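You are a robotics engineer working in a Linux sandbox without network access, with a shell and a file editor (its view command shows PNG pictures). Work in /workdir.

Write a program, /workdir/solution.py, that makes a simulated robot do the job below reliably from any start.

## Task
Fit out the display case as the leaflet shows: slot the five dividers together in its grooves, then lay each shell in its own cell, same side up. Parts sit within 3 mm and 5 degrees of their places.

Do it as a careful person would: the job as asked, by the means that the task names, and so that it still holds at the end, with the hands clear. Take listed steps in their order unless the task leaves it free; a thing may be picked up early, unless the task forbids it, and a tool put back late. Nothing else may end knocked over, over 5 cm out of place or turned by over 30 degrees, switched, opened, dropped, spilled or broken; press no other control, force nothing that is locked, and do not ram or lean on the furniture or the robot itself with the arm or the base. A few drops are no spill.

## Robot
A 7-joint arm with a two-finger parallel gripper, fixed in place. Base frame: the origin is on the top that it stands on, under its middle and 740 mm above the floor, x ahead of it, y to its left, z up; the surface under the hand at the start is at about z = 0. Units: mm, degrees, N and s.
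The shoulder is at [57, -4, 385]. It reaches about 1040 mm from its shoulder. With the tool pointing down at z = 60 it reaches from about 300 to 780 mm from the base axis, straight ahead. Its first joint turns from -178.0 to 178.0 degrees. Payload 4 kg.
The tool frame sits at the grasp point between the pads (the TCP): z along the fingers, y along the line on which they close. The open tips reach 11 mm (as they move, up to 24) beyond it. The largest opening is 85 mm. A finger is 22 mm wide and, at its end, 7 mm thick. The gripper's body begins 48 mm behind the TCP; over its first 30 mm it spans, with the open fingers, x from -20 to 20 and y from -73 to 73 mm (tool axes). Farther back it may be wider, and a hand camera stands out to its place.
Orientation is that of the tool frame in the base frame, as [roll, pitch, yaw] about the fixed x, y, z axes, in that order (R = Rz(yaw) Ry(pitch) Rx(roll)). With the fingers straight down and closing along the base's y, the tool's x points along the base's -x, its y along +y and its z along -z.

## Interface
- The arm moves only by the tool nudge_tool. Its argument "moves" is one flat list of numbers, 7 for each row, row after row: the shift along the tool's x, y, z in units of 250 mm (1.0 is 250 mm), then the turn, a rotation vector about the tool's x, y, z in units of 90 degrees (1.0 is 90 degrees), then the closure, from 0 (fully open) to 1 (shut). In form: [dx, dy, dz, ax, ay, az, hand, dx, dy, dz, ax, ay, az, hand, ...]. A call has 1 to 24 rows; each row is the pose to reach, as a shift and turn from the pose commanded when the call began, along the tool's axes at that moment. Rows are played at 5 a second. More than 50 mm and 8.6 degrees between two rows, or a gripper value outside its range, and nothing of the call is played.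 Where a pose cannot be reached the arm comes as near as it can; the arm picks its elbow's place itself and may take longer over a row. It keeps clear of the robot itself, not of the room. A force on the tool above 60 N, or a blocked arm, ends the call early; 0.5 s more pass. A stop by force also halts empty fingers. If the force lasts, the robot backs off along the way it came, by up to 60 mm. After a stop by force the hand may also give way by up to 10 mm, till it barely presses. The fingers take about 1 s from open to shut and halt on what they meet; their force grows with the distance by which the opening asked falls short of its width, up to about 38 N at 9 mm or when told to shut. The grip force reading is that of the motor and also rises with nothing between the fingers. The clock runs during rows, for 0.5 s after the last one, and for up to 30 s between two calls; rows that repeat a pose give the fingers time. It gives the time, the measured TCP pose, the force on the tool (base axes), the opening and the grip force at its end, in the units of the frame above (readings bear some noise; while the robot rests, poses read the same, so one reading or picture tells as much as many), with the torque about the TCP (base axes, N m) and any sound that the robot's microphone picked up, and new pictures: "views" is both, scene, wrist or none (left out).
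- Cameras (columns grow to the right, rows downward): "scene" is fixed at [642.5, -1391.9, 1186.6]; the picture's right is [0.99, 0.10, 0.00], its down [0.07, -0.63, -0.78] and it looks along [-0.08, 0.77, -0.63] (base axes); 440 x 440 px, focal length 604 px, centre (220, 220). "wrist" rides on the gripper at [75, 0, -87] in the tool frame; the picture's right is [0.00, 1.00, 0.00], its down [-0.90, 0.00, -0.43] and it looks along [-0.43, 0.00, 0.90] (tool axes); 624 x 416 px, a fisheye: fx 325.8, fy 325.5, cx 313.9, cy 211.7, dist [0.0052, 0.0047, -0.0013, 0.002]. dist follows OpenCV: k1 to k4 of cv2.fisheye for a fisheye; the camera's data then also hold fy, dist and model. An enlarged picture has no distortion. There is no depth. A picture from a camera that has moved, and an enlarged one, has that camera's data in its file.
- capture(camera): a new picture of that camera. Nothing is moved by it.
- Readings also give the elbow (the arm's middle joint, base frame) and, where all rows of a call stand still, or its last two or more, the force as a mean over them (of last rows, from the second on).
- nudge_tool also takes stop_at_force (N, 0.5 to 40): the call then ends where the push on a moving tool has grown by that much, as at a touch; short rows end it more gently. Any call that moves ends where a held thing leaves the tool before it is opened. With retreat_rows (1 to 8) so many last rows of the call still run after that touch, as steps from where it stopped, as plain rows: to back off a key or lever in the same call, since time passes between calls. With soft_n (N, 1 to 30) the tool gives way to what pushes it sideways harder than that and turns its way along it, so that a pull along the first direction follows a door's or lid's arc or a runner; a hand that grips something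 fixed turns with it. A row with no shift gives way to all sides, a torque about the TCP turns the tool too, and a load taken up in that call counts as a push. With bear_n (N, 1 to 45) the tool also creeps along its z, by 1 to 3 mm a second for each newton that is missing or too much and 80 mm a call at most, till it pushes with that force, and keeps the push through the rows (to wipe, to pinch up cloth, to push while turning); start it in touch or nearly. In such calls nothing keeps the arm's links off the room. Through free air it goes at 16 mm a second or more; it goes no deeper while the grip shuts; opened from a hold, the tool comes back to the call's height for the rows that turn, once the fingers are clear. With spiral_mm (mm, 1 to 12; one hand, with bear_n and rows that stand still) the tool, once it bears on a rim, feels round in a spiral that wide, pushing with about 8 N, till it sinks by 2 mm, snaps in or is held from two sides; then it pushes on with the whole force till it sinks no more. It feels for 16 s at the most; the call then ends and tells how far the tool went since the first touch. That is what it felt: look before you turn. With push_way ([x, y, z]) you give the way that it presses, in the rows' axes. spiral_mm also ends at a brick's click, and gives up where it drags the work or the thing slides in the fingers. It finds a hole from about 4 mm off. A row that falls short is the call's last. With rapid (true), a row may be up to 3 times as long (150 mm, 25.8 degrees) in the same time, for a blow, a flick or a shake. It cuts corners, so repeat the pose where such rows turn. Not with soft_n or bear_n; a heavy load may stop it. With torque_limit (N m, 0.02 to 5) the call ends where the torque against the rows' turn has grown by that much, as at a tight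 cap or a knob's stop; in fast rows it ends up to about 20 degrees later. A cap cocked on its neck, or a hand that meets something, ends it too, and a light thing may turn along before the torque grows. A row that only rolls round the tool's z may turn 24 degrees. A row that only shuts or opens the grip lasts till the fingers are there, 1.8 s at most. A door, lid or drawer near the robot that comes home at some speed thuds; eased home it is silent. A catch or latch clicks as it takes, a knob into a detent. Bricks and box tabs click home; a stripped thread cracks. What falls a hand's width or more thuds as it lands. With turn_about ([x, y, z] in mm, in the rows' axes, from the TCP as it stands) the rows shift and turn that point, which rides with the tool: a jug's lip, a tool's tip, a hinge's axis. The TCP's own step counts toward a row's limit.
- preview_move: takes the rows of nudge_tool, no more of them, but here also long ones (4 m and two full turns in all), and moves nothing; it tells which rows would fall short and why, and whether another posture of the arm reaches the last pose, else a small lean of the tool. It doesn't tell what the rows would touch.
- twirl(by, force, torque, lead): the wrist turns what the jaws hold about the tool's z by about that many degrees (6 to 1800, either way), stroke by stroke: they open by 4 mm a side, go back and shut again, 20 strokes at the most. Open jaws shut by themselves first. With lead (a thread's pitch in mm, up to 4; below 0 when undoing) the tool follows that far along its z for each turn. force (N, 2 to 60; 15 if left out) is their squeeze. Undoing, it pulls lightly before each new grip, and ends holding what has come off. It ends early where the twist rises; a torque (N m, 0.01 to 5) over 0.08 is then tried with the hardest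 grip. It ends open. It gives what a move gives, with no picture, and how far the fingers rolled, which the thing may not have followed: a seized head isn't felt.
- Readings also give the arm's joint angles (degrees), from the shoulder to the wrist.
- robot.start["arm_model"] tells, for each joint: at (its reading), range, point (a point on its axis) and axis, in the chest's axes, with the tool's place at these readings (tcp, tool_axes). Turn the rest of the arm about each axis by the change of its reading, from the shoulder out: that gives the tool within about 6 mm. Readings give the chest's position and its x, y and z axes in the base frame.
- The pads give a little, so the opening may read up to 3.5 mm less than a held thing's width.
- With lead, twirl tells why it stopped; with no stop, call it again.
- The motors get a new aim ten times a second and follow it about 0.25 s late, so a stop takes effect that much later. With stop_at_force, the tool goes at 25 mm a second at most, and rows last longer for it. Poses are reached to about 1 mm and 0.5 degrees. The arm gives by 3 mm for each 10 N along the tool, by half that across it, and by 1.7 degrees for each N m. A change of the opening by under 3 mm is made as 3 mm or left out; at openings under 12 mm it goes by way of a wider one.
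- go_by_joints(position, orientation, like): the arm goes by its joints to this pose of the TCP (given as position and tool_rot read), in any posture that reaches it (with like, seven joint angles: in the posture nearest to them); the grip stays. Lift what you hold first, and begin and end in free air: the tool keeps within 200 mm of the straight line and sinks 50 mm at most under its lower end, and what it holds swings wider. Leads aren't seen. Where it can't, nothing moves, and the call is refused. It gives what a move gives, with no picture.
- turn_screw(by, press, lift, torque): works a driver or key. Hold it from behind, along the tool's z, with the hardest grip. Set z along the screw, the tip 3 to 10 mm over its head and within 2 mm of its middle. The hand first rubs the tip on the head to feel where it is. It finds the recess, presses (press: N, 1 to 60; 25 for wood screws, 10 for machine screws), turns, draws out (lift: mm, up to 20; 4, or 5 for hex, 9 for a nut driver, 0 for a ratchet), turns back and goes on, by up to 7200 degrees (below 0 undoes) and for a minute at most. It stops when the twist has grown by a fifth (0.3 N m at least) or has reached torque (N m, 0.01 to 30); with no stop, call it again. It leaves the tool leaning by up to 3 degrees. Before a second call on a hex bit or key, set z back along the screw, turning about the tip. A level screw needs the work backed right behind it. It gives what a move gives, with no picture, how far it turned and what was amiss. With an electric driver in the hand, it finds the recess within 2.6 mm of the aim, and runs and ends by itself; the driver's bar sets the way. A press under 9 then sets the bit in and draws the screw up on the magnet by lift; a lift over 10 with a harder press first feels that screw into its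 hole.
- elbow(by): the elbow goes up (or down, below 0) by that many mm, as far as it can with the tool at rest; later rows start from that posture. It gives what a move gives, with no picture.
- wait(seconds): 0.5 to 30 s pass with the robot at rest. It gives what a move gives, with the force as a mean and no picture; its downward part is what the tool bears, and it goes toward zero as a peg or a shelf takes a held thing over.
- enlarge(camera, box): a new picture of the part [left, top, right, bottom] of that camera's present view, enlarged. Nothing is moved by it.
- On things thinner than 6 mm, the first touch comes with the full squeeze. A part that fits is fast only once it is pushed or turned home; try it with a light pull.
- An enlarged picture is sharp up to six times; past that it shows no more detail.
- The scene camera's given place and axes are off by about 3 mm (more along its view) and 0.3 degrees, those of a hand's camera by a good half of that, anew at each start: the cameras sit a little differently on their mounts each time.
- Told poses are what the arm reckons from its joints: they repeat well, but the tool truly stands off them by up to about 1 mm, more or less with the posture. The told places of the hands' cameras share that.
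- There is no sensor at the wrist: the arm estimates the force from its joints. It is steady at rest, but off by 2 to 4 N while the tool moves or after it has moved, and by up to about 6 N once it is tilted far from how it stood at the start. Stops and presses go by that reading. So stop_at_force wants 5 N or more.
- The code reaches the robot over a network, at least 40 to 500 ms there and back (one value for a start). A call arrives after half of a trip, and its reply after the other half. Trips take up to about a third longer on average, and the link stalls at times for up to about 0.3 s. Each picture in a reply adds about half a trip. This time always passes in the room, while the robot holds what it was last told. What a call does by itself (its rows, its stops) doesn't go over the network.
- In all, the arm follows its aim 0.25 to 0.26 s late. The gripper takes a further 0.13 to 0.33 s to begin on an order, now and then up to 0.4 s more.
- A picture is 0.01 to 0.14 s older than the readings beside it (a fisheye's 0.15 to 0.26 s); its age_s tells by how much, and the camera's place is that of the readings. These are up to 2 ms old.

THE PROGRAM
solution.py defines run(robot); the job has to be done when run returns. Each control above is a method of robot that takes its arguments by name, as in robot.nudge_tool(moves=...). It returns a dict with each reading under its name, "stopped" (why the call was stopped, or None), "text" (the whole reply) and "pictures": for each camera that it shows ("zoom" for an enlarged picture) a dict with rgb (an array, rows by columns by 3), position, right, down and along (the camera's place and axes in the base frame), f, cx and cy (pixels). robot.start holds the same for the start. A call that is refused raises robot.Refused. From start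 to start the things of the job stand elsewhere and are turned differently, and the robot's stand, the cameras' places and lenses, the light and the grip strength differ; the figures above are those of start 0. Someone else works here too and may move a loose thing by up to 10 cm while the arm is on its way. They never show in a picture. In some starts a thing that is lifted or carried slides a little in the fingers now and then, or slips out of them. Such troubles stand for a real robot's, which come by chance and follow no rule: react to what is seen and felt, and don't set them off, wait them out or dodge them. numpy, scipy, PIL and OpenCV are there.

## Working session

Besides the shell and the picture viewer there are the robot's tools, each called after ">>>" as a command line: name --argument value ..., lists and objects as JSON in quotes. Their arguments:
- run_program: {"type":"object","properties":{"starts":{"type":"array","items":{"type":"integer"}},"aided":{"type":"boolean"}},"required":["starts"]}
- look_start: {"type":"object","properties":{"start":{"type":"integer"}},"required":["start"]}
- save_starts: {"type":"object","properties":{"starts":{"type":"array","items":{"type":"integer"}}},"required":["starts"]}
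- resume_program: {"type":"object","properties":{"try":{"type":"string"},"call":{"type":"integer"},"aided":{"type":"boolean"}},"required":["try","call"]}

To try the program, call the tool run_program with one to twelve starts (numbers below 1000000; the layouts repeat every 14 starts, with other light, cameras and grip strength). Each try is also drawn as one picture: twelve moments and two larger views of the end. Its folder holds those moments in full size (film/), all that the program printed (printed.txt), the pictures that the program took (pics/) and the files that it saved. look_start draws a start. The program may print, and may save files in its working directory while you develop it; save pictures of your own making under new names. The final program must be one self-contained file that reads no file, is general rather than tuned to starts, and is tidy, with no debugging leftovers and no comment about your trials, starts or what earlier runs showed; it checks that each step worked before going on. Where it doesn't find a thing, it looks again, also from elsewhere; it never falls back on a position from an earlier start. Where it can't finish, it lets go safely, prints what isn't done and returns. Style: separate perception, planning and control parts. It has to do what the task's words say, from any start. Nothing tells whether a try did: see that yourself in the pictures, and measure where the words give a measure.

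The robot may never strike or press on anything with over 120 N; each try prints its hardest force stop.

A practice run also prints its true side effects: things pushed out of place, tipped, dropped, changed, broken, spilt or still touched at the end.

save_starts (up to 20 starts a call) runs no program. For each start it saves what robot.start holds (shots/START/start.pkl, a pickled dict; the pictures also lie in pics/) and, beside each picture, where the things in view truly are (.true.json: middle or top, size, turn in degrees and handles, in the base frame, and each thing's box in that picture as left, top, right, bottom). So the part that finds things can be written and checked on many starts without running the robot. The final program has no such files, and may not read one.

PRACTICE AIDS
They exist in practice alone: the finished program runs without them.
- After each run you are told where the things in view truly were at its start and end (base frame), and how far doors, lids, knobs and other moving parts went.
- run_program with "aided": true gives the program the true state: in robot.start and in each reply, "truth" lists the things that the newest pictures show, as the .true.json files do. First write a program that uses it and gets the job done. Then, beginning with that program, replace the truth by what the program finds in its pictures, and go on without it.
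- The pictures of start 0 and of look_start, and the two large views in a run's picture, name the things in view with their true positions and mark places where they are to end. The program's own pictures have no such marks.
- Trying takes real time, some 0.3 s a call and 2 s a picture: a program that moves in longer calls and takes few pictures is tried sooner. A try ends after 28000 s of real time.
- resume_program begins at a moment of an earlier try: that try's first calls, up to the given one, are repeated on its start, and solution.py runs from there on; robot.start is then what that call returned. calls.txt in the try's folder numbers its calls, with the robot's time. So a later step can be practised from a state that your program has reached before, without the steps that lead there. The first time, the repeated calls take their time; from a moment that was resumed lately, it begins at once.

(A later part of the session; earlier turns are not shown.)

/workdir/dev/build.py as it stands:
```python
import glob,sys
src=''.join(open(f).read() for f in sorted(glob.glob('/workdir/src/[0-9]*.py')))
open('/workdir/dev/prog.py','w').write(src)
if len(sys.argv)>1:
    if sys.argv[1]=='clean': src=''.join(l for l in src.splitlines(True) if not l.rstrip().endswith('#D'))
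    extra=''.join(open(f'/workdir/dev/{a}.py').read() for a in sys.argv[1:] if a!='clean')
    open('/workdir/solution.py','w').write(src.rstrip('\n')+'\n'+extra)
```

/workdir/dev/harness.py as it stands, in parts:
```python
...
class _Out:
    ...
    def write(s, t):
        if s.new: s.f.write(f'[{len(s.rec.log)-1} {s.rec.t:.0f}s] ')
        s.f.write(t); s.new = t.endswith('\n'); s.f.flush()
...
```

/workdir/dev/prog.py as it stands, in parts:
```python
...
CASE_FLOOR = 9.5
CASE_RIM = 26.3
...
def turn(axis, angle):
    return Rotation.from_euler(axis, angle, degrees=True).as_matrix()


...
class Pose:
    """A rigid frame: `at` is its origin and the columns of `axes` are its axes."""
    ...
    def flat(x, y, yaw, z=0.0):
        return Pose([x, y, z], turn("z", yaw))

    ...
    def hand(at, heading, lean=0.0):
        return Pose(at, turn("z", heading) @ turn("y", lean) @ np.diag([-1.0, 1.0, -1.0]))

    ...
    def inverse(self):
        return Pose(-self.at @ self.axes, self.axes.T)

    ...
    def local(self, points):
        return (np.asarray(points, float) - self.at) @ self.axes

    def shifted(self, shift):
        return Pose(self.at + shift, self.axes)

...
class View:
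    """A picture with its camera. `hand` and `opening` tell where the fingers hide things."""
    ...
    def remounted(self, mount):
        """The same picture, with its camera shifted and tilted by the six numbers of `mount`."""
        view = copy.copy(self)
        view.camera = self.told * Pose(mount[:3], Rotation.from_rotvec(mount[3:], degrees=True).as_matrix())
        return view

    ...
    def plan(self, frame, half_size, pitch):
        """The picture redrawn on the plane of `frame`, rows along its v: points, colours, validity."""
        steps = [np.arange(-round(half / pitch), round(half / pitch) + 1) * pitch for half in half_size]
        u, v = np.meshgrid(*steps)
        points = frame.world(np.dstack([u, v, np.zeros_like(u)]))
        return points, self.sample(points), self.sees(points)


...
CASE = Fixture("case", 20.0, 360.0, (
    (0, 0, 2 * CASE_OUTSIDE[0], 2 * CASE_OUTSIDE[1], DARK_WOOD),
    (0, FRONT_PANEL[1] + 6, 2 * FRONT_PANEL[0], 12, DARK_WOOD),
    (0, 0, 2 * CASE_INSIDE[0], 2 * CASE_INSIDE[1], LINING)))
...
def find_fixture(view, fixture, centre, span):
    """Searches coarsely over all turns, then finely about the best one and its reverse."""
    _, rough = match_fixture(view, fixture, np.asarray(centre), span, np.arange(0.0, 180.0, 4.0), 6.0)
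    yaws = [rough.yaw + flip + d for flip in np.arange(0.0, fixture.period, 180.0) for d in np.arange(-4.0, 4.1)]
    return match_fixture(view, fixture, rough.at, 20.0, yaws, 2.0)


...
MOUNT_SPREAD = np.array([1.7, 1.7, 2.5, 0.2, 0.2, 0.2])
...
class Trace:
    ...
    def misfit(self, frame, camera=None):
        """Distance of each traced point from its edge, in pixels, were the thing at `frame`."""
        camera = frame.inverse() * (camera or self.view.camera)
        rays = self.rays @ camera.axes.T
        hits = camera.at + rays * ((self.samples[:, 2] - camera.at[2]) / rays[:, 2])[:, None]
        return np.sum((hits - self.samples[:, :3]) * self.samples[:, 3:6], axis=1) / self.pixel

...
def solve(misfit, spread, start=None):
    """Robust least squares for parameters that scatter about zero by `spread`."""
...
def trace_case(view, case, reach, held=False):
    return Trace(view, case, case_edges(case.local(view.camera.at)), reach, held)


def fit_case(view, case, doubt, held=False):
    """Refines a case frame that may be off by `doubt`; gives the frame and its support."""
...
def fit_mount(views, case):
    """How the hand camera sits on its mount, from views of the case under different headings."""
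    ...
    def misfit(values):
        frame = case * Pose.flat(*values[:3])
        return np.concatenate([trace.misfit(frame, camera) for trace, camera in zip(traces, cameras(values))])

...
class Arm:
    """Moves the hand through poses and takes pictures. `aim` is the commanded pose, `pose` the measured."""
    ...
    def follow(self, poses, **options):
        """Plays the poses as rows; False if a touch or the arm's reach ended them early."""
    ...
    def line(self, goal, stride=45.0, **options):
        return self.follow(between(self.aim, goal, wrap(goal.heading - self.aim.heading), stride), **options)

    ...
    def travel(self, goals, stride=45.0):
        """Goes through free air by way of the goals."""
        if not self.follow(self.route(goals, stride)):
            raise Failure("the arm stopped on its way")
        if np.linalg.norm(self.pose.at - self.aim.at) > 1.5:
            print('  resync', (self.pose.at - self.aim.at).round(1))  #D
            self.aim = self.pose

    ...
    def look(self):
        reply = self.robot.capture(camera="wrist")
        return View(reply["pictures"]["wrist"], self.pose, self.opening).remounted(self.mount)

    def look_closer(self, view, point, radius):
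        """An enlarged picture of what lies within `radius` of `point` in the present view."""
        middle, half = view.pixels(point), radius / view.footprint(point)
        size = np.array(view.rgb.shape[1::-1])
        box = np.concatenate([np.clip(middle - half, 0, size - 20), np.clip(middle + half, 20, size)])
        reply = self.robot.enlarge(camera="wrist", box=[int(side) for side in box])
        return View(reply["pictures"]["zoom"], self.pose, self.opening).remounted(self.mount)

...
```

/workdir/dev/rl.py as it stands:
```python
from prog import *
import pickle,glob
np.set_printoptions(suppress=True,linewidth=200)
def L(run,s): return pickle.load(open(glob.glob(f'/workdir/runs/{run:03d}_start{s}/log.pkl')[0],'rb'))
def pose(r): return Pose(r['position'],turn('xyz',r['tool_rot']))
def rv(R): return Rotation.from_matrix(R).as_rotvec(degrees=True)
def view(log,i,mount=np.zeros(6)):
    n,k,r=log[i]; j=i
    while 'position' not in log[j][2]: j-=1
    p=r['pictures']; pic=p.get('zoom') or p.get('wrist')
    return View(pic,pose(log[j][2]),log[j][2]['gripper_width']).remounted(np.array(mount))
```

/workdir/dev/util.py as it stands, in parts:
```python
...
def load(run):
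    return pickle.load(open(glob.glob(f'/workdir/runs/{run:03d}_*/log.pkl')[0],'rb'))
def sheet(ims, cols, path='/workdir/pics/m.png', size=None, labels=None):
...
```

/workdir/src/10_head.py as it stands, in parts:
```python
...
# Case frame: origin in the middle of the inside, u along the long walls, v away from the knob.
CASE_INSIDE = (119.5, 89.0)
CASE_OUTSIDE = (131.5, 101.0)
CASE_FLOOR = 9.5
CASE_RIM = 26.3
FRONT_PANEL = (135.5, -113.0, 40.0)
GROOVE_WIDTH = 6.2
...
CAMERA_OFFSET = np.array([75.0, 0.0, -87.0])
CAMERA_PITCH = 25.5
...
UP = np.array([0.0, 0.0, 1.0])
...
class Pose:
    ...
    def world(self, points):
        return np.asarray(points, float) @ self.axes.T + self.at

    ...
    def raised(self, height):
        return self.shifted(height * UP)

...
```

>>> run_program --starts '[101,102]'

```text
start 101: the program ran to its end; ended at 94 s after 83 calls; force stops 0; side effects: none; picture: runs/013_start101/film.png
truly, at the start (base frame, mm): display case middle [465.0, -59.0, 20.0], turned -45.0 degrees; long divider middle [211.0, 160.0, 19.0], turned -47.0 degrees; long divider middle [270.0, 215.0, 19.0], turned -47.0 degrees; short divider middle [182.0, 133.0, 19.0], turned -47.0 degrees; short divider middle [241.0, 187.0, 19.0], turned -47.0 degrees; short divider middle [299.0, 242.0, 19.0], turned -47.0 degrees; scallop shell middle [697.0, -236.0, 16.0], turned 29.0 degrees; cockle shell middle [655.0, -369.0, 19.0], turned 44.0 degrees; mussel shell middle [696.0, -147.0, 16.0], turned 53.0 degrees; clam shell middle [654.0, -280.0, 16.0], turned 68.0 degrees; whelk shell middle [786.0, -238.0, 18.0], turned 27.0 degrees; snail shell middle [564.0, -279.0, 19.0], turned 20.0 degrees; turret shell middle [699.0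, -325.0, 16.0], turned 55.0 degrees; periwinkle shell middle [741.0, -193.0, 18.0], turned 40.0 degrees; urchin shell middle [608.0, -235.0, 18.0], turned 31.0 degrees; tiger cowrie shell middle [743.0, -282.0, 18.0], turned 66.0 degrees
truly, at the end (base frame, mm): display case middle [465.0, -59.0, 20.0], turned -45.0 degrees; long divider middle [457.0, -71.0, 28.0], turned 135.0 degrees; long divider middle [498.0, -26.0, 19.0], turned 135.0 degrees; short divider middle [182.0, 133.0, 19.0], turned -47.0 degrees; short divider middle [241.0, 187.0, 19.0], turned -47.0 degrees; short divider middle [299.0, 242.0, 19.0], turned -47.0 degrees; scallop shell middle [697.0, -236.0, 16.0], turned 29.0 degrees; cockle shell middle [655.0, -369.0, 19.0], turned 44.0 degrees; mussel shell middle [696.0, -147.0, 16.0], turned 53.0 degrees; clam shell middle [654.0, -280.0, 16.0], turned 68.0 degrees; whelk shell middle [786.0, -238.0, 18.0], turned 27.0 degrees; snail shell middle [564.0, -279.0, 19.0], turned 20.0 degrees; turret shell middle [699.0, -325.0, 16.0], turned 55.0 degrees; periwinkle shell middle [741.0, -193.0, 18.0], turned 40.0 degrees; urchin shell middle [608.0, -235.0, 18.0], turned 31.0 degrees; tiger cowrie shell middle [743.0, -282.0, 18.0], turned 66.0 degrees
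<run_path>.Failure: the arm stopped on its way
[83 94s]

start 102: the program ran to its end; ended at 91 s after 70 calls; force stops 0; side effects: long slat0 is still touched; picture: runs/013_start102/film.png
truly, at the start (base frame, mm): display case middle [465.0, -82.0, 20.0], turned -48.0 degrees; long divider middle [219.0, 114.0, 19.0], turned -45.0 degrees; long divider middle [275.0, 170.0, 19.0], turned -45.0 degrees; short divider middle [190.0, 86.0, 19.0], turned -45.0 degrees; short divider middle [247.0, 142.0, 19.0], turned -45.0 degrees; short divider middle [303.0, 199.0, 19.0], turned -45.0 degrees; scallop shell middle [697.0, -236.0, 16.0], turned 29.0 degrees; cockle shell middle [655.0, -369.0, 19.0], turned 44.0 degrees; mussel shell middle [696.0, -147.0, 16.0], turned 53.0 degrees; clam shell middle [654.0, -280.0, 16.0], turned 68.0 degrees; whelk shell middle [786.0, -238.0, 18.0], turned 27.0 degrees; snail shell middle [564.0, -279.0, 19.0], turned 20.0 degrees; turret shell middle [699.0, -325.0, 16.0], turned 55.0 degrees; periwinkle shell middle [741.0, -193.0, 18.0], turned 40.0 degrees; urchin shell middle [608.0, -235.0, 18.0], turned 31.0 degrees; tiger cowrie shell middle [743.0, -282.0, 18.0], turned 66.0 degrees
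truly, at the end (base frame, mm): display case middle [465.0, -82.0, 20.0], turned -48.0 degrees; long divider middle [530.0, -46.0, 86.0], turned -166.0 degrees; long divider middle [500.0, -51.0, 19.0], turned 132.0 degrees; short divider middle [189.0, 83.0, 19.0], turned -45.0 degrees; short divider middle [247.0, 140.0, 19.0], turned -45.0 degrees; short divider middle [304.0, 198.0, 19.0], turned -45.0 degrees; scallop shell middle [697.0, -236.0, 16.0], turned 29.0 degrees; cockle shell middle [655.0, -369.0, 19.0], turned 44.0 degrees; mussel shell middle [696.0, -147.0, 16.0], turned 53.0 degrees; clam shell middle [654.0, -280.0, 16.0], turned 68.0 degrees; whelk shell middle [786.0, -238.0, 18.0], turned 27.0 degrees; snail shell middle [564.0, -279.0, 19.0], turned 20.0 degrees; turret shell middle [699.0, -325.0, 16.0], turned 55.0 degrees; periwinkle shell middle [741.0, -193.0, 18.0], turned 40.0 degrees; urchin shell middle [608.0, -235.0, 18.0], turned 31.0 degrees; tiger cowrie shell middle [743.0, -282.0, 18.0], turned 66.0 degrees
<run_path>.Failure: the arm stopped on its way
[70 91s]
```

```bash
cd /workdir/runs; for s in 101 102; do cut -c1-200 013_start$s/out.txt | grep -v '^\[.*File\|\^\^\|wrist_force\|ft_torque\|gripper_'; done
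```

```text
[15 23s] mount [ 0.3   1.94 -0.14  0.12 -1.06 -1.84  0.05  0.05  0.01  0.04  0.01  0.01 -0.04 -0.09  0.18 -0.05 -0.05 -0.03  0.04  0.13 -0.1 ] 0.17
[15 23s] [476.54320425 -47.26880769   0.        ] -45.30992461534491
[15 23s] rack 0.7289911508560181 [242.3534973  185.92463381   0.        ] 133.0
[17 26s] DIVIDER 40 grip -35 20
[19 29s]  seen [ 0.   -0.42  0.  ] -0.05 1.0 -7.930306205106149
[21 30s]  seen [-0.    0.45  0.  ] 0.14 1.0 None
[23 34s]  gripped True 4.8 [1.1 1.8 1.6] [ 11.1  55.6 -25.5 131.7  50.6   2.1  55.3]
[25 35s]    held [-2.48  0.11  0.  ] -0.248 0.97 True 4.8 [ 1.7  2.3 -3.2]
[28 44s]   case [0.09 0.47 0.  ] 0.06 0.96 [ 27.4  43.1  32.3 120.1 -36.8  10.  -14.4]
[28 44s]    held [-0.32 -0.2   0.  ] 0.415 1.0 True 4.8 [0.2 0.7 0.5]
[30 45s]   case [ 0.26 -0.89  0.  ] -0.15 0.96
[30 45s]    held [-0.63  0.39  0.  ] -0.136 1.0 True 4.8 [ 1.5  3.  -0.4]
[30 45s]   error [ 0.12 -0.59 20.4 ] 0.29
[33 49s]    settled 3 [-0.12  0.1  -0.15]
[34 49s]   case [-0.23  0.27  0.  ] 0.06 0.92
[34 49s]    held [ 0.66 -0.15 -0.  ] 0.144 1.0 True 4.8 [1.7 1.1 0.5]
[34 49s]   error [ 0.29  0.23 20.56] 0.03
[36 51s]    held [-0.03  0.11 -0.  ] -0.015 1.0 True 4.8 [ 0.1  1.3 -0.2]
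[36 51s]   down True [ 0.29  0.23 12.86] 0.03
[38 52s]    held [ 0.21  0.02 -0.  ] -0.007 1.0 True 4.8 [2.2 2.  2.5]
[38 52s]   down True [0.03 0.01 5.12] 0.03
[40 53s]    held [1.14 0.02 0.  ] 0.04 1.0 True 4.8 [1.4 0.7 2. ]
[40 53s]   down True [ 0.24 -0.06  1.02] 0.03
[49 58s] DIVIDER -40 grip 52 20
[51 64s]  seen [ 0.   -0.41  0.  ] -0.04 0.9912280701754386 None
[53 66s]  seen [0.   0.34 0.  ] 0.08 1.0 None
[55 70s]  gripped True 4.8 [-0.5  1.8  1.2] [ -7.2  54.9 -19.8 138.9  72.8   0.4  53.9]
[57 71s]    held [0.   0.34 0.  ] -0.13 1.0 False 4.8 [0.6 0.8 0.1]
[60 79s]   case [-0.04 -0.    0.  ] 0.02 0.94 [ 23.9  36.2  18.8 138.3 -48.   -7.1  -6.4]
[60 79s]    held [-0.   -0.35  0.  ] 0.22 1.0 False 4.8 [ 2.   2.4 -0.1]
[62 80s]   case [-0.   -0.17  0.  ] -0.08 0.81
[62 80s]    held [ 0.   -0.16 -0.  ] -0.03 1.0 False 4.8 [1.1 1.  0.7]
[62 80s]   error [ 0.3   0.04 20.79] -0.29
[64 82s]    held [-0.   -0.08 -0.  ] -0.083 1.0 False 4.8 [1.6 1.3 2.5]
[64 82s]   down True [-0.48 -0.07 12.41] -0.07
[66 83s]    held [0.   0.16 0.  ] 0.016 1.0 False 4.8 [2.5 1.5 2.6]
[66 83s]   down True [-0.62 -0.24  4.91] -0.29
[68 84s]    held [ 0.   -0.22 -0.  ] -0.004 1.0 False 4.8 [1.1 2.6 8.3]
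[68 84s]   down True [-0.76 -0.21  3.21] -0.07
[82 89s] DIVIDER 80 grip 78 35
[83 94s]   STOP None time_s: 93.8
position: [404.5, 6.8, 128.6]
tool_rot: [179.9, -22.3, -15.7]
joint angles: [-29.4, 52.9, -57.6, 144.9, -66.7, -56.4, 44.5]
elbow: [344.8, -170.0, 643.0]
out of reach, approached as far as [404.5   6.8 128.6] [363.9 172.9 120.5]
[83 94s] Traceback (most recent call last):
  File "solution.py", line 662, in run
    try: _run(rec)
  File "solution.py", line 595, in run
    arm.travel([arm.aim.raised(max(0, 130 - arm.aim.at[2])), g.raised(80)]); v = arm.look()
  File "solution.py", line 522, in travel
    raise Failure("the arm stopped on its way")
<run_path>.Failure: the arm stopped on its way
[83 94s] 
[15 24s] mount [-1.41 -2.24 -0.14 -0.97  1.91 -0.25 -0.03 -0.14  0.08  0.02  0.07  0.02  0.07 -0.07  0.24 -0.09 -0.27  0.04  0.01  0.27 -0.17] 0.2
[15 24s] [477.3263585  -71.49213711   0.        ] -47.90178593561385
[15 24s] rack 0.6866966485977173 [250.13860414 142.33944924   0.        ] 135.0
[17 27s] DIVIDER 40 grip -35 20
[19 31s]  seen [ 0.   -1.83  0.  ] -0.19 0.9888888888888889 -7.657821419869123
[21 32s]  seen [-0.    0.06  0.  ] 0.15 1.0 -5.562273919753636
[23 36s]  gripped True 4.8 [ 0.3 -1.1  2.1] [  4.5  55.3 -23.9 133.9  38.1   2.4  76.5]
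[25 38s]    held [-1.46  0.83 -0.  ] -0.047 0.89 True 4.8 [ 0.2 -1.1  0.7]
[28 46s]   case [-0.31  0.2   0.  ] 0.02 0.97 [ 26.8  44.6  36.7 119.3 -48.8  12.9  -2.9]
[28 46s]    held [-0.64 -1.05  0.  ] 0.039 1.0 True 4.8 [-0.7  0.2  0.4]
[30 48s]   case [-0.14 -0.31  0.  ] -0.14 0.86
[30 48s]    held [ 0.08  0.24 -0.  ] -0.107 1.0 True 4.8 [-0.3  0.7  0. ]
[30 48s]   error [-0.08 -0.92 20.66] -0.12
[33 52s]    settled 3 [-0.02 -0.23  0.02]
[34 52s]   case [ 0.15 -0.05  0.  ] 0.06 0.95
[34 52s]    held [-0.05 -0.16 -0.  ] -0.018 1.0 True 4.8 [-0.8  0.5  0.2]
[34 52s]   error [ 0.05 -0.44 20.4 ] -0.14
[40 60s]    settled 6 [-0.14  0.16  0.07]
[41 60s]   case [-0.05 -0.1   0.  ] -0.01 0.9
[41 60s]    held [ 0.1  -0.09  0.  ] -0.016 1.0 True 4.8 [ 0.7 -0.4  0. ]
[41 60s]   error [-0.08 -0.03 20.76] 0.06
[43 61s]    held [0.08 0.13 0.  ] 0.03 1.0 True 4.8 [ 0.9 -0.8  1.3]
[43 61s]   down True [ 0.01 -0.56 12.16] -0.15
[45 62s]    held [-0.41 -0.1  -0.  ] 0.073 1.0 True 4.8 [ 1.3 -0.1  0. ]
[45 62s]   down True [ 0.16 -0.23  4.4 ] 0.06
[47 64s]    held [-0.36 -0.02 -0.  ] 0.088 1.0 True 4.8 [0.8 0.8 0.1]
[47 64s]   down True [ 0.27 -0.12 -0.14] -0.15
[60 68s] DIVIDER -40 grip 78 35
[62 76s]  seen [ 0.   -1.81  0.  ] -0.07 1.0 -1.5197879388063882
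[64 77s]  seen [0.   0.06 0.  ] 0.01 0.99 None
[66 80s]  gripped True 14.7 [ 0.2 -0.8  2. ] [-50.2  79.1 -55.3 120.   53.4  48.3  94.5]
[68 82s]    held [-0.   -0.88  0.  ] 0.69 1.0 False 5.2 [ 1.9 -1.4 -1.1]
[70 91s]   STOP None time_s: 91.2
position: [439.7, -69.1, 121.5]
tool_rot: [-179.8, -35.2, 13.9]
joint angles: [-74.7, 91.0, -83.5, 144.9, -53.2, -68.8, 116.8]
elbow: [160.9, -409.0, 383.9]
out of reach, approached as f [439.7 -69.1 121.5] [392.6 -23.1 121.8]
[70 91s] Traceback (most recent call last):
  File "solution.py", line 662, in run
    try: _run(rec)
  File "solution.py", line 616, in run
    arm.travel(way + [over, goal.raised(80)]); v = arm.look()
  File "solution.py", line 522, in travel
    raise Failure("the arm stopped on its way")
<run_path>.Failure: the arm stopped on its way
[70 91s] 
```

```bash
cd /workdir/dev; cat > v4.py <<'E'
from rl import *
log=L(13,102)
print(log[19][2].keys())
Ks=[]
for i,(n,k,r) in enumerate(log):
    if n=='capture':
        v=view(log,i); j=i-1
        K=pose(log[j][2]).inverse()*v.told
        if 'position' in r: K2=pose(r).inverse()*v.told
        else: K2=K
        if 20<i<48: print(i,K.at.round(2),Rotation.from_matrix(K.axes).as_euler('zyx',degrees=True).round(2),K2.at.round(2),r['pictures']['wrist']['age_s'],r.get('time_s'),log[j][2]['time_s'])
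        Ks.append([*K.at,*Rotation.from_matrix(K.axes).as_euler('zyx',degrees=True)])
print(np.median(Ks,0))
print(log[19][2]['text'][:400])
E
python3 v4.py
cat > v5.py <<'E'
from rl import *
import prog
# fit case dimensions from the calibration views
for run,s,idx in ((12,101,(6,9,12,15,18,21)),(12,104,(6,9,12,15,18,21)),(12,111,(6,9,12,15,18,21)),(13,102,(6,9,12,15))):
    log=L(run,s); top=view(log,3); _,case=find_fixture(top,CASE,top.camera.at,150); case,_=fit_case(top,case,4)
    views=[view(log,i) for i in idx]
    import io,contextlib
    with contextlib.redirect_stdout(io.StringIO()): mount,case=fit_mount(views,case)
    tr=[trace_case(v.remounted(mount),case,2.0) for v in views]; base=[t.samples.copy() for t in tr]
    def mis(p):
        out=[]
        for t,b,v,sl in zip(tr,base,views,p[17:].reshape(-1,3)):
            S=b.copy(); x,y,z=b[:,0],b[:,1],b[:,2]; nu=np.abs(b[:,3])>0
            S[:,0]+=np.sign(x)*nu*np.where(np.abs(x)>125,p[9],p[10])
            S[:,1]+=np.sign(y)*~nu*np.where(y<-105,p[13],np.where(y>95,p[11],p[12]))
            S[:,2]+=np.where(z==CASE_FLOOR,8-CASE_FLOOR,0)+np.where(z==CASE_RIM,p[14],0)+np.where(z==40,p[15],0)
            t.samples=S; out.append(t.misfit(case*Pose.flat(*p[:3]),v.remounted(mount+p[3:9]).camera.shifted(sl)))
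        return np.concatenate(out)
    p=solve(mis,np.concatenate([[3,3,1],MOUNT_SPREAD,[2,2,2,2,2,3,3,1],np.full(3*len(views),.3)]))
    print(s,'mount',(mount+p[3:9]).round(2),'outu,inu,outv,inv,front',(p[9:14]+[131.5,119.5,101,89,113]).round(2),'rim',round(CASE_RIM+p[14],2),'panel',round(40+p[15],2),np.median(np.abs(mis(p))).round(3))
E
python3 v5.py
```

```text
dict_keys(['stopped', 'text', 'taken', 'pictures'])
21 [ 76.54   1.54 -87.96] [ 90.11 -25.62  -0.09] [ 76.54   1.54 -87.96] 0.201 None 32.2
25 [ 76.2    2.12 -87.7 ] [ 90.07 -25.49  -0.04] [ 76.2    2.12 -87.7 ] 0.192 None 37.5
28 [ 76.74   1.55 -87.85] [ 90.09 -25.57   0.16] [ 76.74   1.55 -87.85] 0.201 None 46.1
30 [ 76.66   1.75 -87.78] [ 90.1  -25.57   0.06] [ 76.66   1.75 -87.78] 0.189 None 47.6
34 [ 76.46   1.77 -88.03] [ 90.17 -25.48   0.15] [ 76.46   1.77 -88.03] 0.176 None 51.7
41 [ 76.53   1.63 -87.5 ] [ 90.16 -25.52   0.12] [ 76.53   1.63 -87.5 ] 0.195 None 59.6
43 [ 76.44   1.7  -87.64] [ 90.06 -25.53   0.1 ] [ 76.44   1.7  -87.64] 0.202 None 61.1
45 [ 76.67   1.33 -87.64] [ 90.14 -25.43   0.1 ] [ 76.67   1.33 -87.64] 0.19 None 62.4
47 [ 76.9    1.4  -87.69] [ 90.04 -25.55   0.08] [ 76.9    1.4  -87.69] 0.183 None 63.5
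[ 76.52221227   1.5457011  -87.84734463  90.09188709 -25.49000436   0.03902634]
taken
101 mount [-0.09 -0.69 -1.08  0.16  0.11  0.11] outu,inu,outv,inv,front [131.48 119.95 100.93  89.38 112.73] rim 25.85 panel 38.93 0.12
104 mount [-2.3   0.49  0.76  0.05  0.19  0.01] outu,inu,outv,inv,front [131.72 120.03 101.1   89.37 112.42] rim 25.41 panel 39.33 0.104
111 mount [ 0.09  1.97  2.85  0.01  0.06 -0.11] outu,inu,outv,inv,front [131.2  119.84 100.8   89.29 112.35] rim 26.07 panel 39.27 0.11
102 mount [-0.94  2.27  0.88  0.09 -0.15  0.15] outu,inu,outv,inv,front [131.29 119.75 100.84  89.27 112.33] rim 25.71 panel 39.16 0.147
```

```bash
cd /workdir/dev; cat > v4.py <<'E'
from rl import *
M={101:[-0.09,-0.69,-1.08,0.16,0.11,0.11],104:[-2.3,0.49,0.76,0.05,0.19,0.01],111:[0.09,1.97,2.85,0.01,0.06,-0.11],102:[-0.94,2.27,0.88,0.09,-0.15,0.15]}
for run,s in ((12,101),(12,104),(12,111),(13,102)):
    log=L(run,s); A=[];B=[]
    for i,(n,k,r) in enumerate(log):
        if n=='capture':
            v=view(log,i,M[s])
            for C,c in ((A,v.told),(B,v.camera)):
                K=v.hand.inverse()*c; C.append([*K.at,*Rotation.from_matrix(K.axes).as_euler('zyx',degrees=True)])
    print(s,np.median(A,0).round(2),np.median(B,0).round(2),np.std(A,0).round(2))
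for s in range(0,12):
    st=pickle.load(open(f'/workdir/shots/{s}/start.pkl','rb')); K=pose(st).inverse()*View(st['pictures']['wrist']).told; print(s,K.at.round(1),end='; ')
E
python3 v4.py
```

```text
101 [ 76.55   1.56 -87.92  89.95 -25.5   -0.  ] [ 77.64   1.47 -88.59  90.01 -25.34  -0.12] [0.3  0.17 0.19 0.03 0.06 0.05]
104 [ 76.51   1.57 -87.83  90.11 -25.46  -0.01] [ 75.75  -0.73 -87.35  90.03 -25.41  -0.22] [0.15 0.17 0.21 0.03 0.04 0.04]
111 [ 76.53   1.68 -87.77  90.03 -25.42   0.02] [ 73.53   1.77 -86.04  89.89 -25.41  -0.05] [0.11 0.15 0.22 0.04 0.06 0.06]
102 [ 76.52   1.55 -87.85  90.09 -25.49   0.04] [ 74.1    0.6  -88.03  90.31 -25.4    0.2 ] [0.26 0.19 0.17 0.06 0.07 0.08]
0 [ 76.5   1.5 -87.7]; 1 [ 76.7   1.5 -87.8]; 2 [ 76.6   1.9 -87.8]; 3 [ 76.6   1.2 -87.5]; 4 [ 76.5   1.6 -87.8]; 5 [ 76.4   1.6 -87.9]; 6 [ 76.6   1.5 -87.9]; 7 [ 76.5   1.6 -87.5]; 8 [ 76.7   1.3 -88. ]; 9 [ 76.4   1.6 -87.7]; 10 [ 76.7   1.4 -87.9]; 11 [ 76.4   1.6 -87.5]; 
```

```bash
cd /workdir/dev; cat > v4.py <<'E'
from rl import *
from util import sheet,load,ortho,hit,project
log=L(13,101); M=[-0.09,-0.69,-1.08,0.16,0.11,0.11]
ims=[]
rack=Pose.flat(241,187.5,-47)
for i in (51,53):
    v=view(log,i,M); P,C,ok=v.plan(rack*Pose([-40,20,14]),(60,45),0.2); ims.append(C[::-1])
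E_=load(6); pic=E_[26]['pic']; v=View(pic)
r7=Pose.flat(78,303,3)
# side elevation on the plane of a clip face
print(r7.local(v.camera.at))
for off in (40,):
    f=r7*Pose([75,off+8.0,15],turn('x',90)); P,C,ok=v.plan(f,(60,30),0.2); ims.append(C[::-1])
    f=r7*Pose([75,off+2.5,15],turn('x',90)); P,C,ok=v.plan(f,(60,30),0.2); ims.append(C[::-1])
sheet(ims,2)
for i in (62,63,65,67): print(i,log[i if 'ft_torque' in log[i][2] else i-1][2]['ft_torque'],log[i if 'ft_torque' in log[i][2] else i-1][2]['wrist_force'])
for i in (33,35,37,39): print(i,log[i][2]['ft_torque'],log[i][2]['wrist_force'])
E
python3 v4.py
```

```text
[  7.84459725 128.66577748 176.7       ]
62 [0.08, 0.36, 0.17] [1.1, 1.0, 0.7]
63 [-0.22, 0.18, 0.17] [1.6, 1.3, 2.5]
65 [-0.2, 0.48, 0.21] [2.5, 1.5, 2.6]
67 [-0.35, 0.49, 0.11] [1.1, 2.6, 8.3]
33 [0.03, 0.4, -0.02] [1.7, 1.1, 0.5]
35 [-0.1, 0.22, 0.19] [0.1, 1.3, -0.2]
37 [0.0, 0.44, 0.11] [2.2, 2.0, 2.5]
39 [-0.07, 0.24, 0.3] [1.4, 0.7, 2.0]
```

View /workdir/pics/m.png

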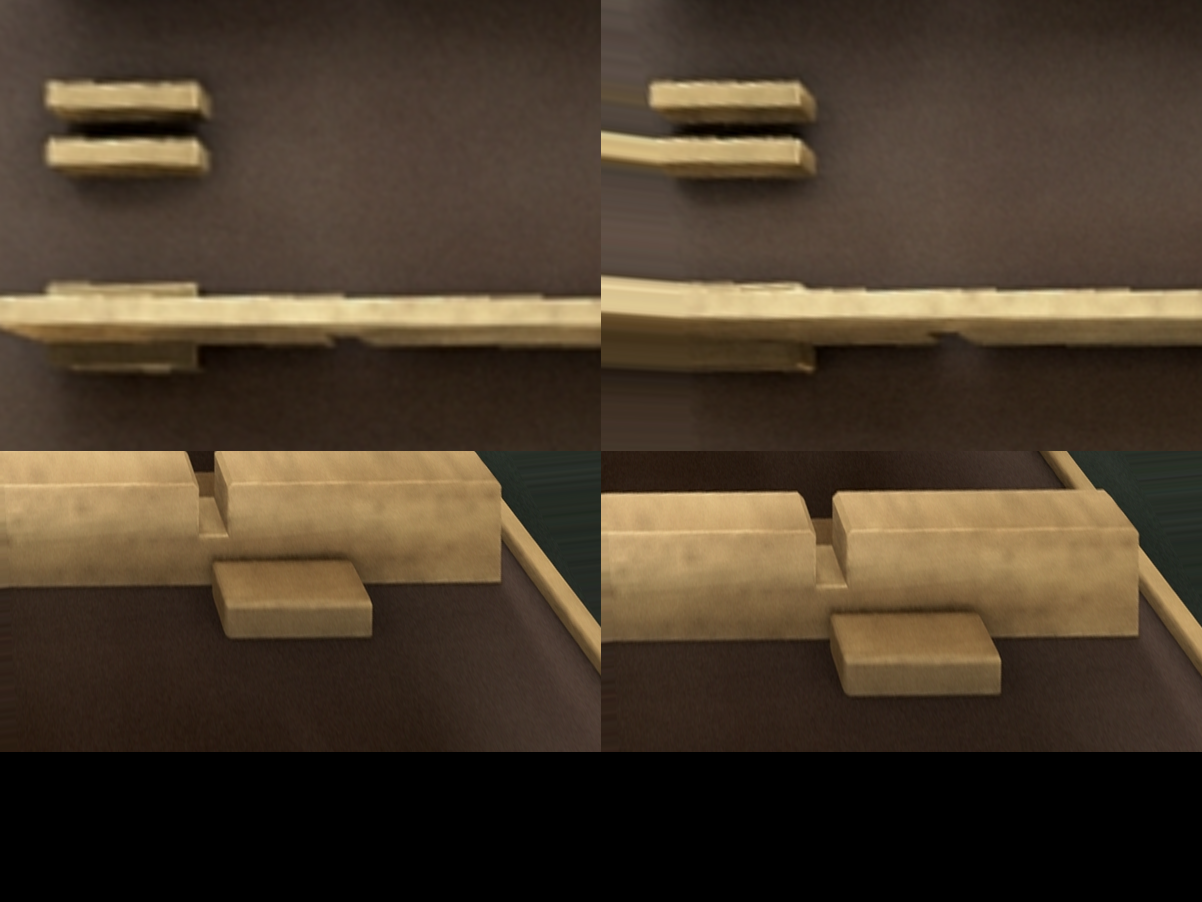

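```bash
cd /workdir/src; python3 - <<'E'
import re
p='10_head.py'; s=open(p).read()
s=s.replace('''CASE_INSIDE = (119.5, 89.0)
CASE_OUTSIDE = (131.5, 101.0)
CASE_FLOOR = 9.5
CASE_RIM = 26.3
FRONT_PANEL = (135.5, -113.0, 40.0)''','''CASE_INSIDE = (119.9, 89.3)
CASE_OUTSIDE = (131.4, 100.9)
CASE_FLOOR = 8.0
CASE_RIM = 25.7
FRONT_PANEL = (135.5, -112.4, 39.2)''')
open(p,'w').write(s)
E
cat > /workdir/dev/x3.py <<'E'


def camera_over(point, height, heading, lean=CAMERA_PITCH):
    hand = Pose.hand([0, 0, 0], heading, lean)
    return hand.shifted(np.array([point[0], point[1], height]) - hand.world(CAMERA_OFFSET))

def run(robot):
    arm = Arm(robot)
    score, case = find_fixture(View(robot.start['pictures']['scene']), CASE, [300, 0], 650)
    arm.line(arm.aim.raised(max(0, 360 - arm.aim.at[2])))
    arm.travel([camera_over(case.world([0, -40, 0]), 470, case.yaw - 90)])
    top = arm.look()
    score, case = find_fixture(top, CASE, case.at, 80)
    case, sup = fit_case(top, case, 4)
    views = []
    for h, lean, z in ((90, 0, 170), (180, 0, 150), (-90, 0, 170), (-45, 25, 130)):
        arm.travel([Pose.hand(case.at + z * UP, case.yaw + h, lean)]); arm.follow([arm.aim])
        views.append(arm.look())
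    arm.mount, case = fit_mount(views, case); print(case.at, case.yaw)
    T = Pose.flat(0, 0, 0) if case.yaw > -20 else Pose.flat(0, 0, -45) 
    org = np.array([660, 325.5, 0]) if case.yaw > -20 else np.array([697, -236, 0])
    names = 'snail urchin teal mussel conch clam scallop periwinkle cockle turret cowrie whelk'.split()
    for k, n in enumerate(names):
        p = org + T.world([64 * (k // 4 - 1), 62 * (k % 4 - 2), 18])
        g = camera_over(p, 190, T.yaw - 110 - 10 * (k // 4), 10)
        arm.travel([g]); arm.follow([arm.aim]); v = arm.look(); arm.look_closer(v, p, 33); print('SHELL', n, p, arm.joints)
    p = org + T.world([-112, 165, 68])
    g = Pose.hand(org + T.world([-112, 75, 175]), T.yaw + 90, -30)
    arm.travel([Pose.hand(org + T.world([-150, 0, 180]), T.yaw + 180), Pose.hand(org + T.world([-150, 0, 180]), T.yaw + 90), g]); arm.follow([arm.aim])
    v = arm.look(); arm.look_closer(v, p, 70)
    for a in (-25, 25):
        arm.look_closer(v, p + T.world([a, 0, 0]), 42)
E
cd ../dev; python3 build.py x3 harness
```

```text
(no output)
```

>>> run_program --starts '[105,106,110]'

```text
start 105: the program ran to its end; ended at 73 s after 70 calls; force stops 0; side effects: none; picture: runs/014_start105/film.png
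truly, at the start (base frame, mm): display case middle [386.0, 284.0, 20.0], turned 0.0 degrees; long divider middle [80.0, 263.0, 19.0], turned 3.0 degrees; long divider middle [76.0, 343.0, 19.0], turned 3.0 degrees; short divider middle [81.0, 223.0, 19.0], turned 3.0 degrees; short divider middle [78.0, 303.0, 19.0], turned 3.0 degrees; short divider middle [74.0, 383.0, 19.0], turned 3.0 degrees; scallop shell middle [660.0, 326.0, 16.0], turned 74.0 degrees; cockle shell middle [724.0, 202.0, 19.0], turned 89.0 degrees; mussel shell middle [596.0, 388.0, 16.0], turned 98.0 degrees; clam shell middle [660.0, 264.0, 16.0], turned 113.0 degrees; whelk shell middle [724.0, 388.0, 18.0], turned 72.0 degrees; snail shell middle [596.0, 202.0, 19.0], turned 65.0 degrees; turret shell middle [724.0, 264.0, 16.0], turned 100.0 degrees; periwinkle shell middle [660.0, 388.0, 18.0], turned 85.0 degrees; urchin shell middle [596.0, 264.0, 18.0], turned 76.0 degrees; tiger cowrie shell middle [724.0, 326.0, 18.0], turned 111.0 degrees
truly, at the end (base frame, mm): display case middle [365.0, 230.0, 20.0], turned -1.0 degrees; long divider middle [80.0, 263.0, 19.0], turned 3.0 degrees; long divider middle [76.0, 343.0, 19.0], turned 3.0 degrees; short divider middle [81.0, 223.0, 19.0], turned 3.0 degrees; short divider middle [78.0, 303.0, 19.0], turned 3.0 degrees; short divider middle [74.0, 383.0, 19.0], turned 3.0 degrees; scallop shell middle [660.0, 326.0, 16.0], turned 74.0 degrees; cockle shell middle [724.0, 202.0, 19.0], turned 89.0 degrees; mussel shell middle [596.0, 388.0, 16.0], turned 98.0 degrees; clam shell middle [660.0, 264.0, 16.0], turned 113.0 degrees; whelk shell middle [724.0, 388.0, 18.0], turned 72.0 degrees; snail shell middle [596.0, 202.0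, 19.0], turned 65.0 degrees; turret shell middle [724.0, 264.0, 16.0], turned 100.0 degrees; periwinkle shell middle [660.0, 388.0, 18.0], turned 85.0 degrees; urchin shell middle [596.0, 264.0, 18.0], turned 76.0 degrees; tiger cowrie shell middle [724.0, 326.0, 18.0], turned 111.0 degrees
[60 62s] SHELL cowrie [724.  325.5  18. ] [21.4 63.6 -1.2 60.4 -4.9 47.2 31.2]
[64 64s] SHELL whelk [724.  387.5  18. ] [26.8 67.2 -0.1 51.7 -4.8 51.9 25.8]

start 106: the program ran to its end; ended at 75 s after 70 calls; force stops 0; side effects: none; picture: runs/014_start106/film.png
truly, at the start (base frame, mm): display case middle [480.0, -86.0, 20.0], turned -45.0 degrees; long divider middle [219.0, 115.0, 19.0], turned -28.0 degrees; long divider middle [257.0, 186.0, 19.0], turned -28.0 degrees; short divider middle [200.0, 80.0, 19.0], turned -28.0 degrees; short divider middle [238.0, 151.0, 19.0], turned -28.0 degrees; short divider middle [276.0, 221.0, 19.0], turned -28.0 degrees; scallop shell middle [697.0, -236.0, 16.0], turned 29.0 degrees; cockle shell middle [655.0, -369.0, 19.0], turned 44.0 degrees; mussel shell middle [696.0, -147.0, 16.0], turned 53.0 degrees; clam shell middle [654.0, -280.0, 16.0], turned 68.0 degrees; whelk shell middle [786.0, -238.0, 18.0], turned 27.0 degrees; snail shell middle [564.0, -279.0, 19.0], turned 20.0 degrees; turret shell middle [699.0, -325.0, 16.0], turned 55.0 degrees; periwinkle shell middle [741.0, -193.0, 18.0], turned 40.0 degrees; urchin shell middle [608.0, -235.0, 18.0], turned 31.0 degrees; tiger cowrie shell middle [743.0, -282.0, 18.0], turned 66.0 degrees
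truly, at the end (base frame, mm): display case middle [480.0, -86.0, 20.0], turned -45.0 degrees; long divider middle [219.0, 115.0, 19.0], turned -28.0 degrees; long divider middle [257.0, 186.0, 19.0], turned -28.0 degrees; short divider middle [200.0, 80.0, 19.0], turned -28.0 degrees; short divider middle [238.0, 151.0, 19.0], turned -28.0 degrees; short divider middle [276.0, 221.0, 19.0], turned -28.0 degrees; scallop shell middle [697.0, -236.0, 16.0], turned 29.0 degrees; cockle shell middle [655.0, -369.0, 19.0], turned 44.0 degrees; mussel shell middle [696.0, -147.0, 16.0], turned 53.0 degrees; clam shell middle [654.0, -280.0, 16.0], turned 68.0 degrees; whelk shell middle [786.0, -238.0, 18.0], turned 27.0 degrees; snail shell middle [564.0, -279.0, 19.0], turned 20.0 degrees; turret shell middle [699.0, -325.0, 16.0], turned 55.0 degrees; periwinkle shell middle [741.0, -193.0, 18.0], turned 40.0 degrees; urchin shell middle [608.0, -235.0, 18.0], turned 31.0 degrees; tiger cowrie shell middle [743.0, -282.0, 18.0], turned 66.0 degrees
[64 66s] SHELL whelk [ 786.09545443 -237.41421356   18.        ] [-28.5  68.5 -17.7  51.3  14.5  53.   20.3]
[65 72s]   resync [ 0.4 -0.2  1.6]

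start 110: the program ran to its end; ended at 64 s after 70 calls; force stops 0; side effects: none; picture: runs/014_start110/film.png
truly, at the start (base frame, mm): display case middle [472.0, -81.0, 20.0], turned -44.0 degrees; long divider middle [228.0, 103.0, 19.0], turned -48.0 degrees; long divider middle [288.0, 157.0, 19.0], turned -48.0 degrees; short divider middle [198.0, 77.0, 19.0], turned -48.0 degrees; short divider middle [258.0, 130.0, 19.0], turned -48.0 degrees; short divider middle [317.0, 184.0, 19.0], turned -48.0 degrees; scallop shell middle [697.0, -236.0, 16.0], turned 29.0 degrees; cockle shell middle [655.0, -369.0, 19.0], turned 44.0 degrees; mussel shell middle [696.0, -147.0, 16.0], turned 53.0 degrees; clam shell middle [654.0, -280.0, 16.0], turned 68.0 degrees; whelk shell middle [786.0, -238.0, 18.0], turned 27.0 degrees; snail shell middle [564.0, -279.0, 19.0], turned 20.0 degrees; turret shell middle [699.0, -325.0, 16.0], turned 55.0 degrees; periwinkle shell middle [741.0, -193.0, 18.0], turned 40.0 degrees; urchin shell middle [608.0, -235.0, 18.0], turned 31.0 degrees; tiger cowrie shell middle [743.0, -282.0, 18.0], turned 66.0 degrees
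truly, at the end (base frame, mm): display case middle [472.0, -81.0, 20.0], turned -44.0 degrees; long divider middle [228.0, 103.0, 19.0], turned -48.0 degrees; long divider middle [288.0, 157.0, 19.0], turned -48.0 degrees; short divider middle [198.0, 77.0, 19.0], turned -48.0 degrees; short divider middle [258.0, 130.0, 19.0], turned -48.0 degrees; short divider middle [317.0, 184.0, 19.0], turned -48.0 degrees; scallop shell middle [697.0, -236.0, 16.0], turned 29.0 degrees; cockle shell middle [655.0, -369.0, 19.0], turned 44.0 degrees; mussel shell middle [696.0, -147.0, 16.0], turned 53.0 degrees; clam shell middle [654.0, -280.0, 16.0], turned 68.0 degrees; whelk shell middle [786.0, -238.0, 18.0], turned 27.0 degrees; snail shell middle [564.0, -279.0, 19.0], turned 20.0 degrees; turret shell middle [699.0, -325.0, 16.0], turned 55.0 degrees; periwinkle shell middle [741.0, -193.0, 18.0], turned 40.0 degrees; urchin shell middle [608.0, -235.0, 18.0], turned 31.0 degrees; tiger cowrie shell middle [743.0, -282.0, 18.0], turned 66.0 degrees
[64 57s] SHELL whelk [ 786.09545443 -237.41421356   18.        ] [-29.5  68.3 -20.   52.4  17.4  52.3  18.4]
[65 63s]   resync [-0.   0.9  2. ]
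```

```bash
cd /workdir/dev; cat > v4.py <<'E'
from rl import *
from util import sheet
for s in (105,106,110):
    log=L(14,s); print(open(f'/workdir/runs/014_start{s}/out.txt').readlines()[0][:150])
    print([(i,r['wrist_force']) for i,(n,k,r) in enumerate(log) if i>62 and 'wrist_force' in r])
log=L(14,105)
caps=[i for i,(n,k,r) in enumerate(log) if n=='capture']
for i in caps[:8]+caps[-1:]:
    v=view(log,i); sc,c=find_fixture(v,CASE,[380,280,0],100); print(i,log[i-1][2]['time_s'],round(sc,2),c.at.round(),round(c.yaw))
ims=[]
for s in (105,106,110):
    log=L(14,s); ims+=[view(log,68).rgb[::-1,::-1]]
sheet(ims,3,size=500)
E
python3 v4.py
```

```text
[16 29s] mount [ 2.71 -2.8  -0.02 -0.66  1.65  4.43  0.03  0.04  0.05 -0.06  0.14  0.12  0.09 -0.09  0.05  0.01  0.16 -0.09 -0.05 -0.21 -0.18] 0.16

[(65, [0.4, 0.7, -1.4]), (66, [-0.1, -0.8, -1.5])]
[16 30s] mount [ 0.4  -2.81 -0.1  -0.71  1.88 -0.4  -0.05  0.07  0.06  0.09  0.12 -0.08 -0.01 -0.11 -0.06  0.01  0.07  0.06 -0.09 -0.07  0.08] 0.17

[(65, [-0.6, 0.2, -0.2]), (66, [-1.2, -0.5, -0.5])]
[16 26s] mount [ 0.73 -3.6   0.06 -0.08  2.72  2.25 -0.01 -0.05 -0.06  0.01  0.02 -0.07  0.08  0.02 -0.01 -0.11 -0.14  0.22  0.04  0.11 -0.09] 0.13

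[(65, [-0.6, -1.3, -1.4]), (66, [-0.7, -1.5, -1.3])]
4 9.6 0.8 [384. 300.   0.] 0
7 16.6 0.71 [384. 292.   0.] 0
10 21.0 0.59 [380. 298.   0.] 1
13 25.4 0.68 [386. 302.   0.] 0
16 28.8 0.58 [380. 294.   0.] 180
19 32.8 0.41 [392. 216.   0.] 90
23 35.6 0.42 [394. 218.   0.] 91
27 38.3 0.36 [375. 240.   0.] 178
67 71.5 0.28 [411. 235.   0.] 179
```

View /workdir/pics/m.png

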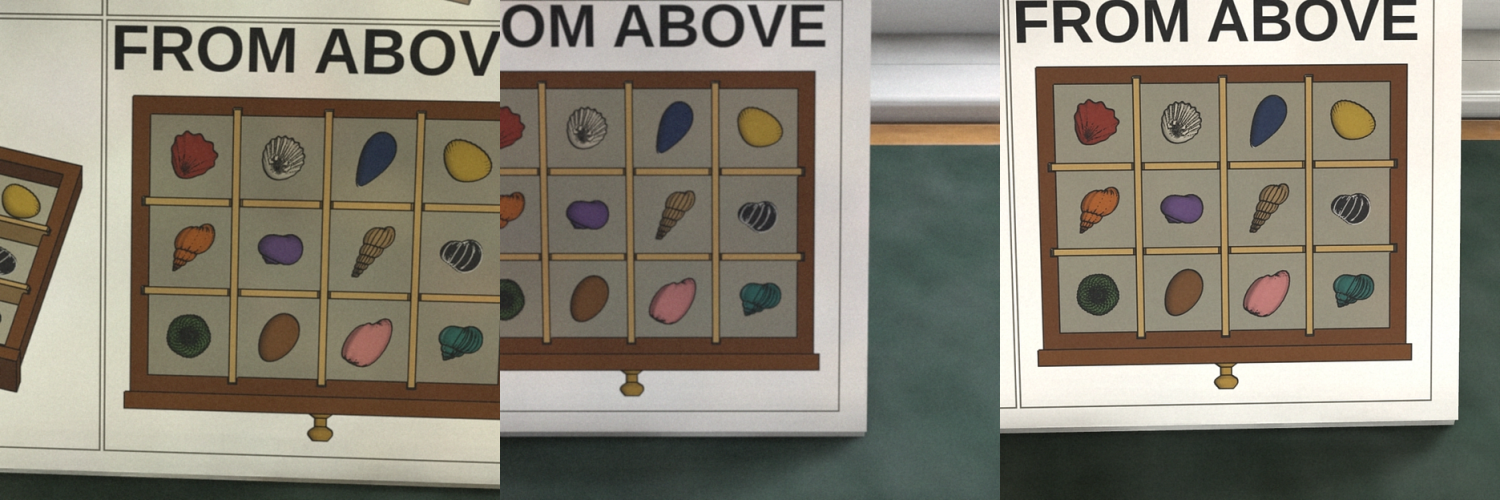

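```bash
cd /workdir/dev; cat > leaf.py <<'E'
from rl import *
from util import sheet
log=L(14,110); V=[view(log,i) for i in (68,69,70)]
k=624/500
# inner corners in the upright 500 px picture -> cell coordinates
px=np.array([[1058-1000,84],[1391-1000,82],[1394-1000,326],[1060-1000,332]])*k; px=623-px
uv=np.array([[-119.5,89],[119.5,89],[119.5,-89],[-119.5,-89]],np.float32)
H=cv2.getPerspectiveTransform(uv,px.astype(np.float32))
def topix(H,P):
    q=np.dstack([P[...,0],P[...,1],np.ones(P.shape[:-1])])@H.T; return q[...,:2]/q[...,2:]
def samp(H,P,j=0):
    q=topix(H,P)
    if j: q=(q-V[0].centre)/V[0].focal*V[j].focal+V[j].centre
    q=q.astype(np.float32); return cv2.remap(V[j].rgb,q[...,0],q[...,1],cv2.INTER_CUBIC)
# refine on the dividers' centre lines
for it in range(4):
    obs=[]
    a=np.arange(-6,6.01,.1)
    for u in (-61,0,61):
        for v in (-80,-61,-45,-15,0,15,45,61,80):
            P=np.dstack([u+a[None]+0*np.arange(-4,5)[:,None],v+np.arange(-4,5)[:,None]+0*a[None]]); c=samp(H,P).mean(0); y=np.clip(c[:,0]-c[:,2]-60,0,None)
            obs.append((0,u,topix(H,np.array([[[u+(a*y).sum()/y.sum(),v]]]))[0,0]))
    for v in (-30.5,30.5):
        for u in (-105,-91,-75,-45,-30,-15,15,30,45,75,91,105):
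            P=np.dstack([u+np.arange(-4,5)[:,None]+0*a[None],v+a[None]+0*np.arange(-4,5)[:,None]]); c=samp(H,P).mean(0); y=np.clip(c[:,0]-c[:,2]-60,0,None)
            obs.append((1,v,topix(H,np.array([[[u,v+(a*y).sum()/y.sum()]]]))[0,0]))
    G=np.linalg.inv(H); G/=G[2,2]; Q=np.array([o[2] for o in obs])[None]
    def res(g):
        P=topix(np.append(g,1).reshape(3,3),Q)[0]; return np.array([p[o[0]]-o[1] for p,o in zip(P,obs)])
    r=least_squares(res,G.ravel()[:8],x_scale='jac'); H=np.linalg.inv(np.append(r.x,1).reshape(3,3))
if __name__=='__main__':
    print(np.abs(r.fun).max(),r.fun.std())
    u,v=np.meshgrid(np.arange(-140,140.01,.25),np.arange(110,-135.01,-.25)); P=np.dstack([u,v])
    im=np.where((u<0)[...,None],samp(H,P,1),samp(H,P,2)); im0=samp(H,P)
    q=lambda j:(topix(H,P)-V[0].centre)/V[0].focal*V[j].focal+V[j].centre
    ok=lambda j:np.all((q(j)>1)&(q(j)<622),-1)
    im=np.where(ok(1)[...,None],samp(H,P,1),np.where(ok(2)[...,None],samp(H,P,2),im0)).clip(0,255).astype(np.uint8)
    np.save('leaf.npy',im)
    for cu in (-91.5,-30.5,30.5,91.5):
        for cv in (-61,0,61): cv2.drawMarker(im,(int((cu+140)*4),int((110-cv)*4)),(0,255,255),cv2.MARKER_CROSS,12,1)
    sheet([im],1)
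E
python3 leaf.py
```

```text
0.04010040989657071 0.015214169171349653
```

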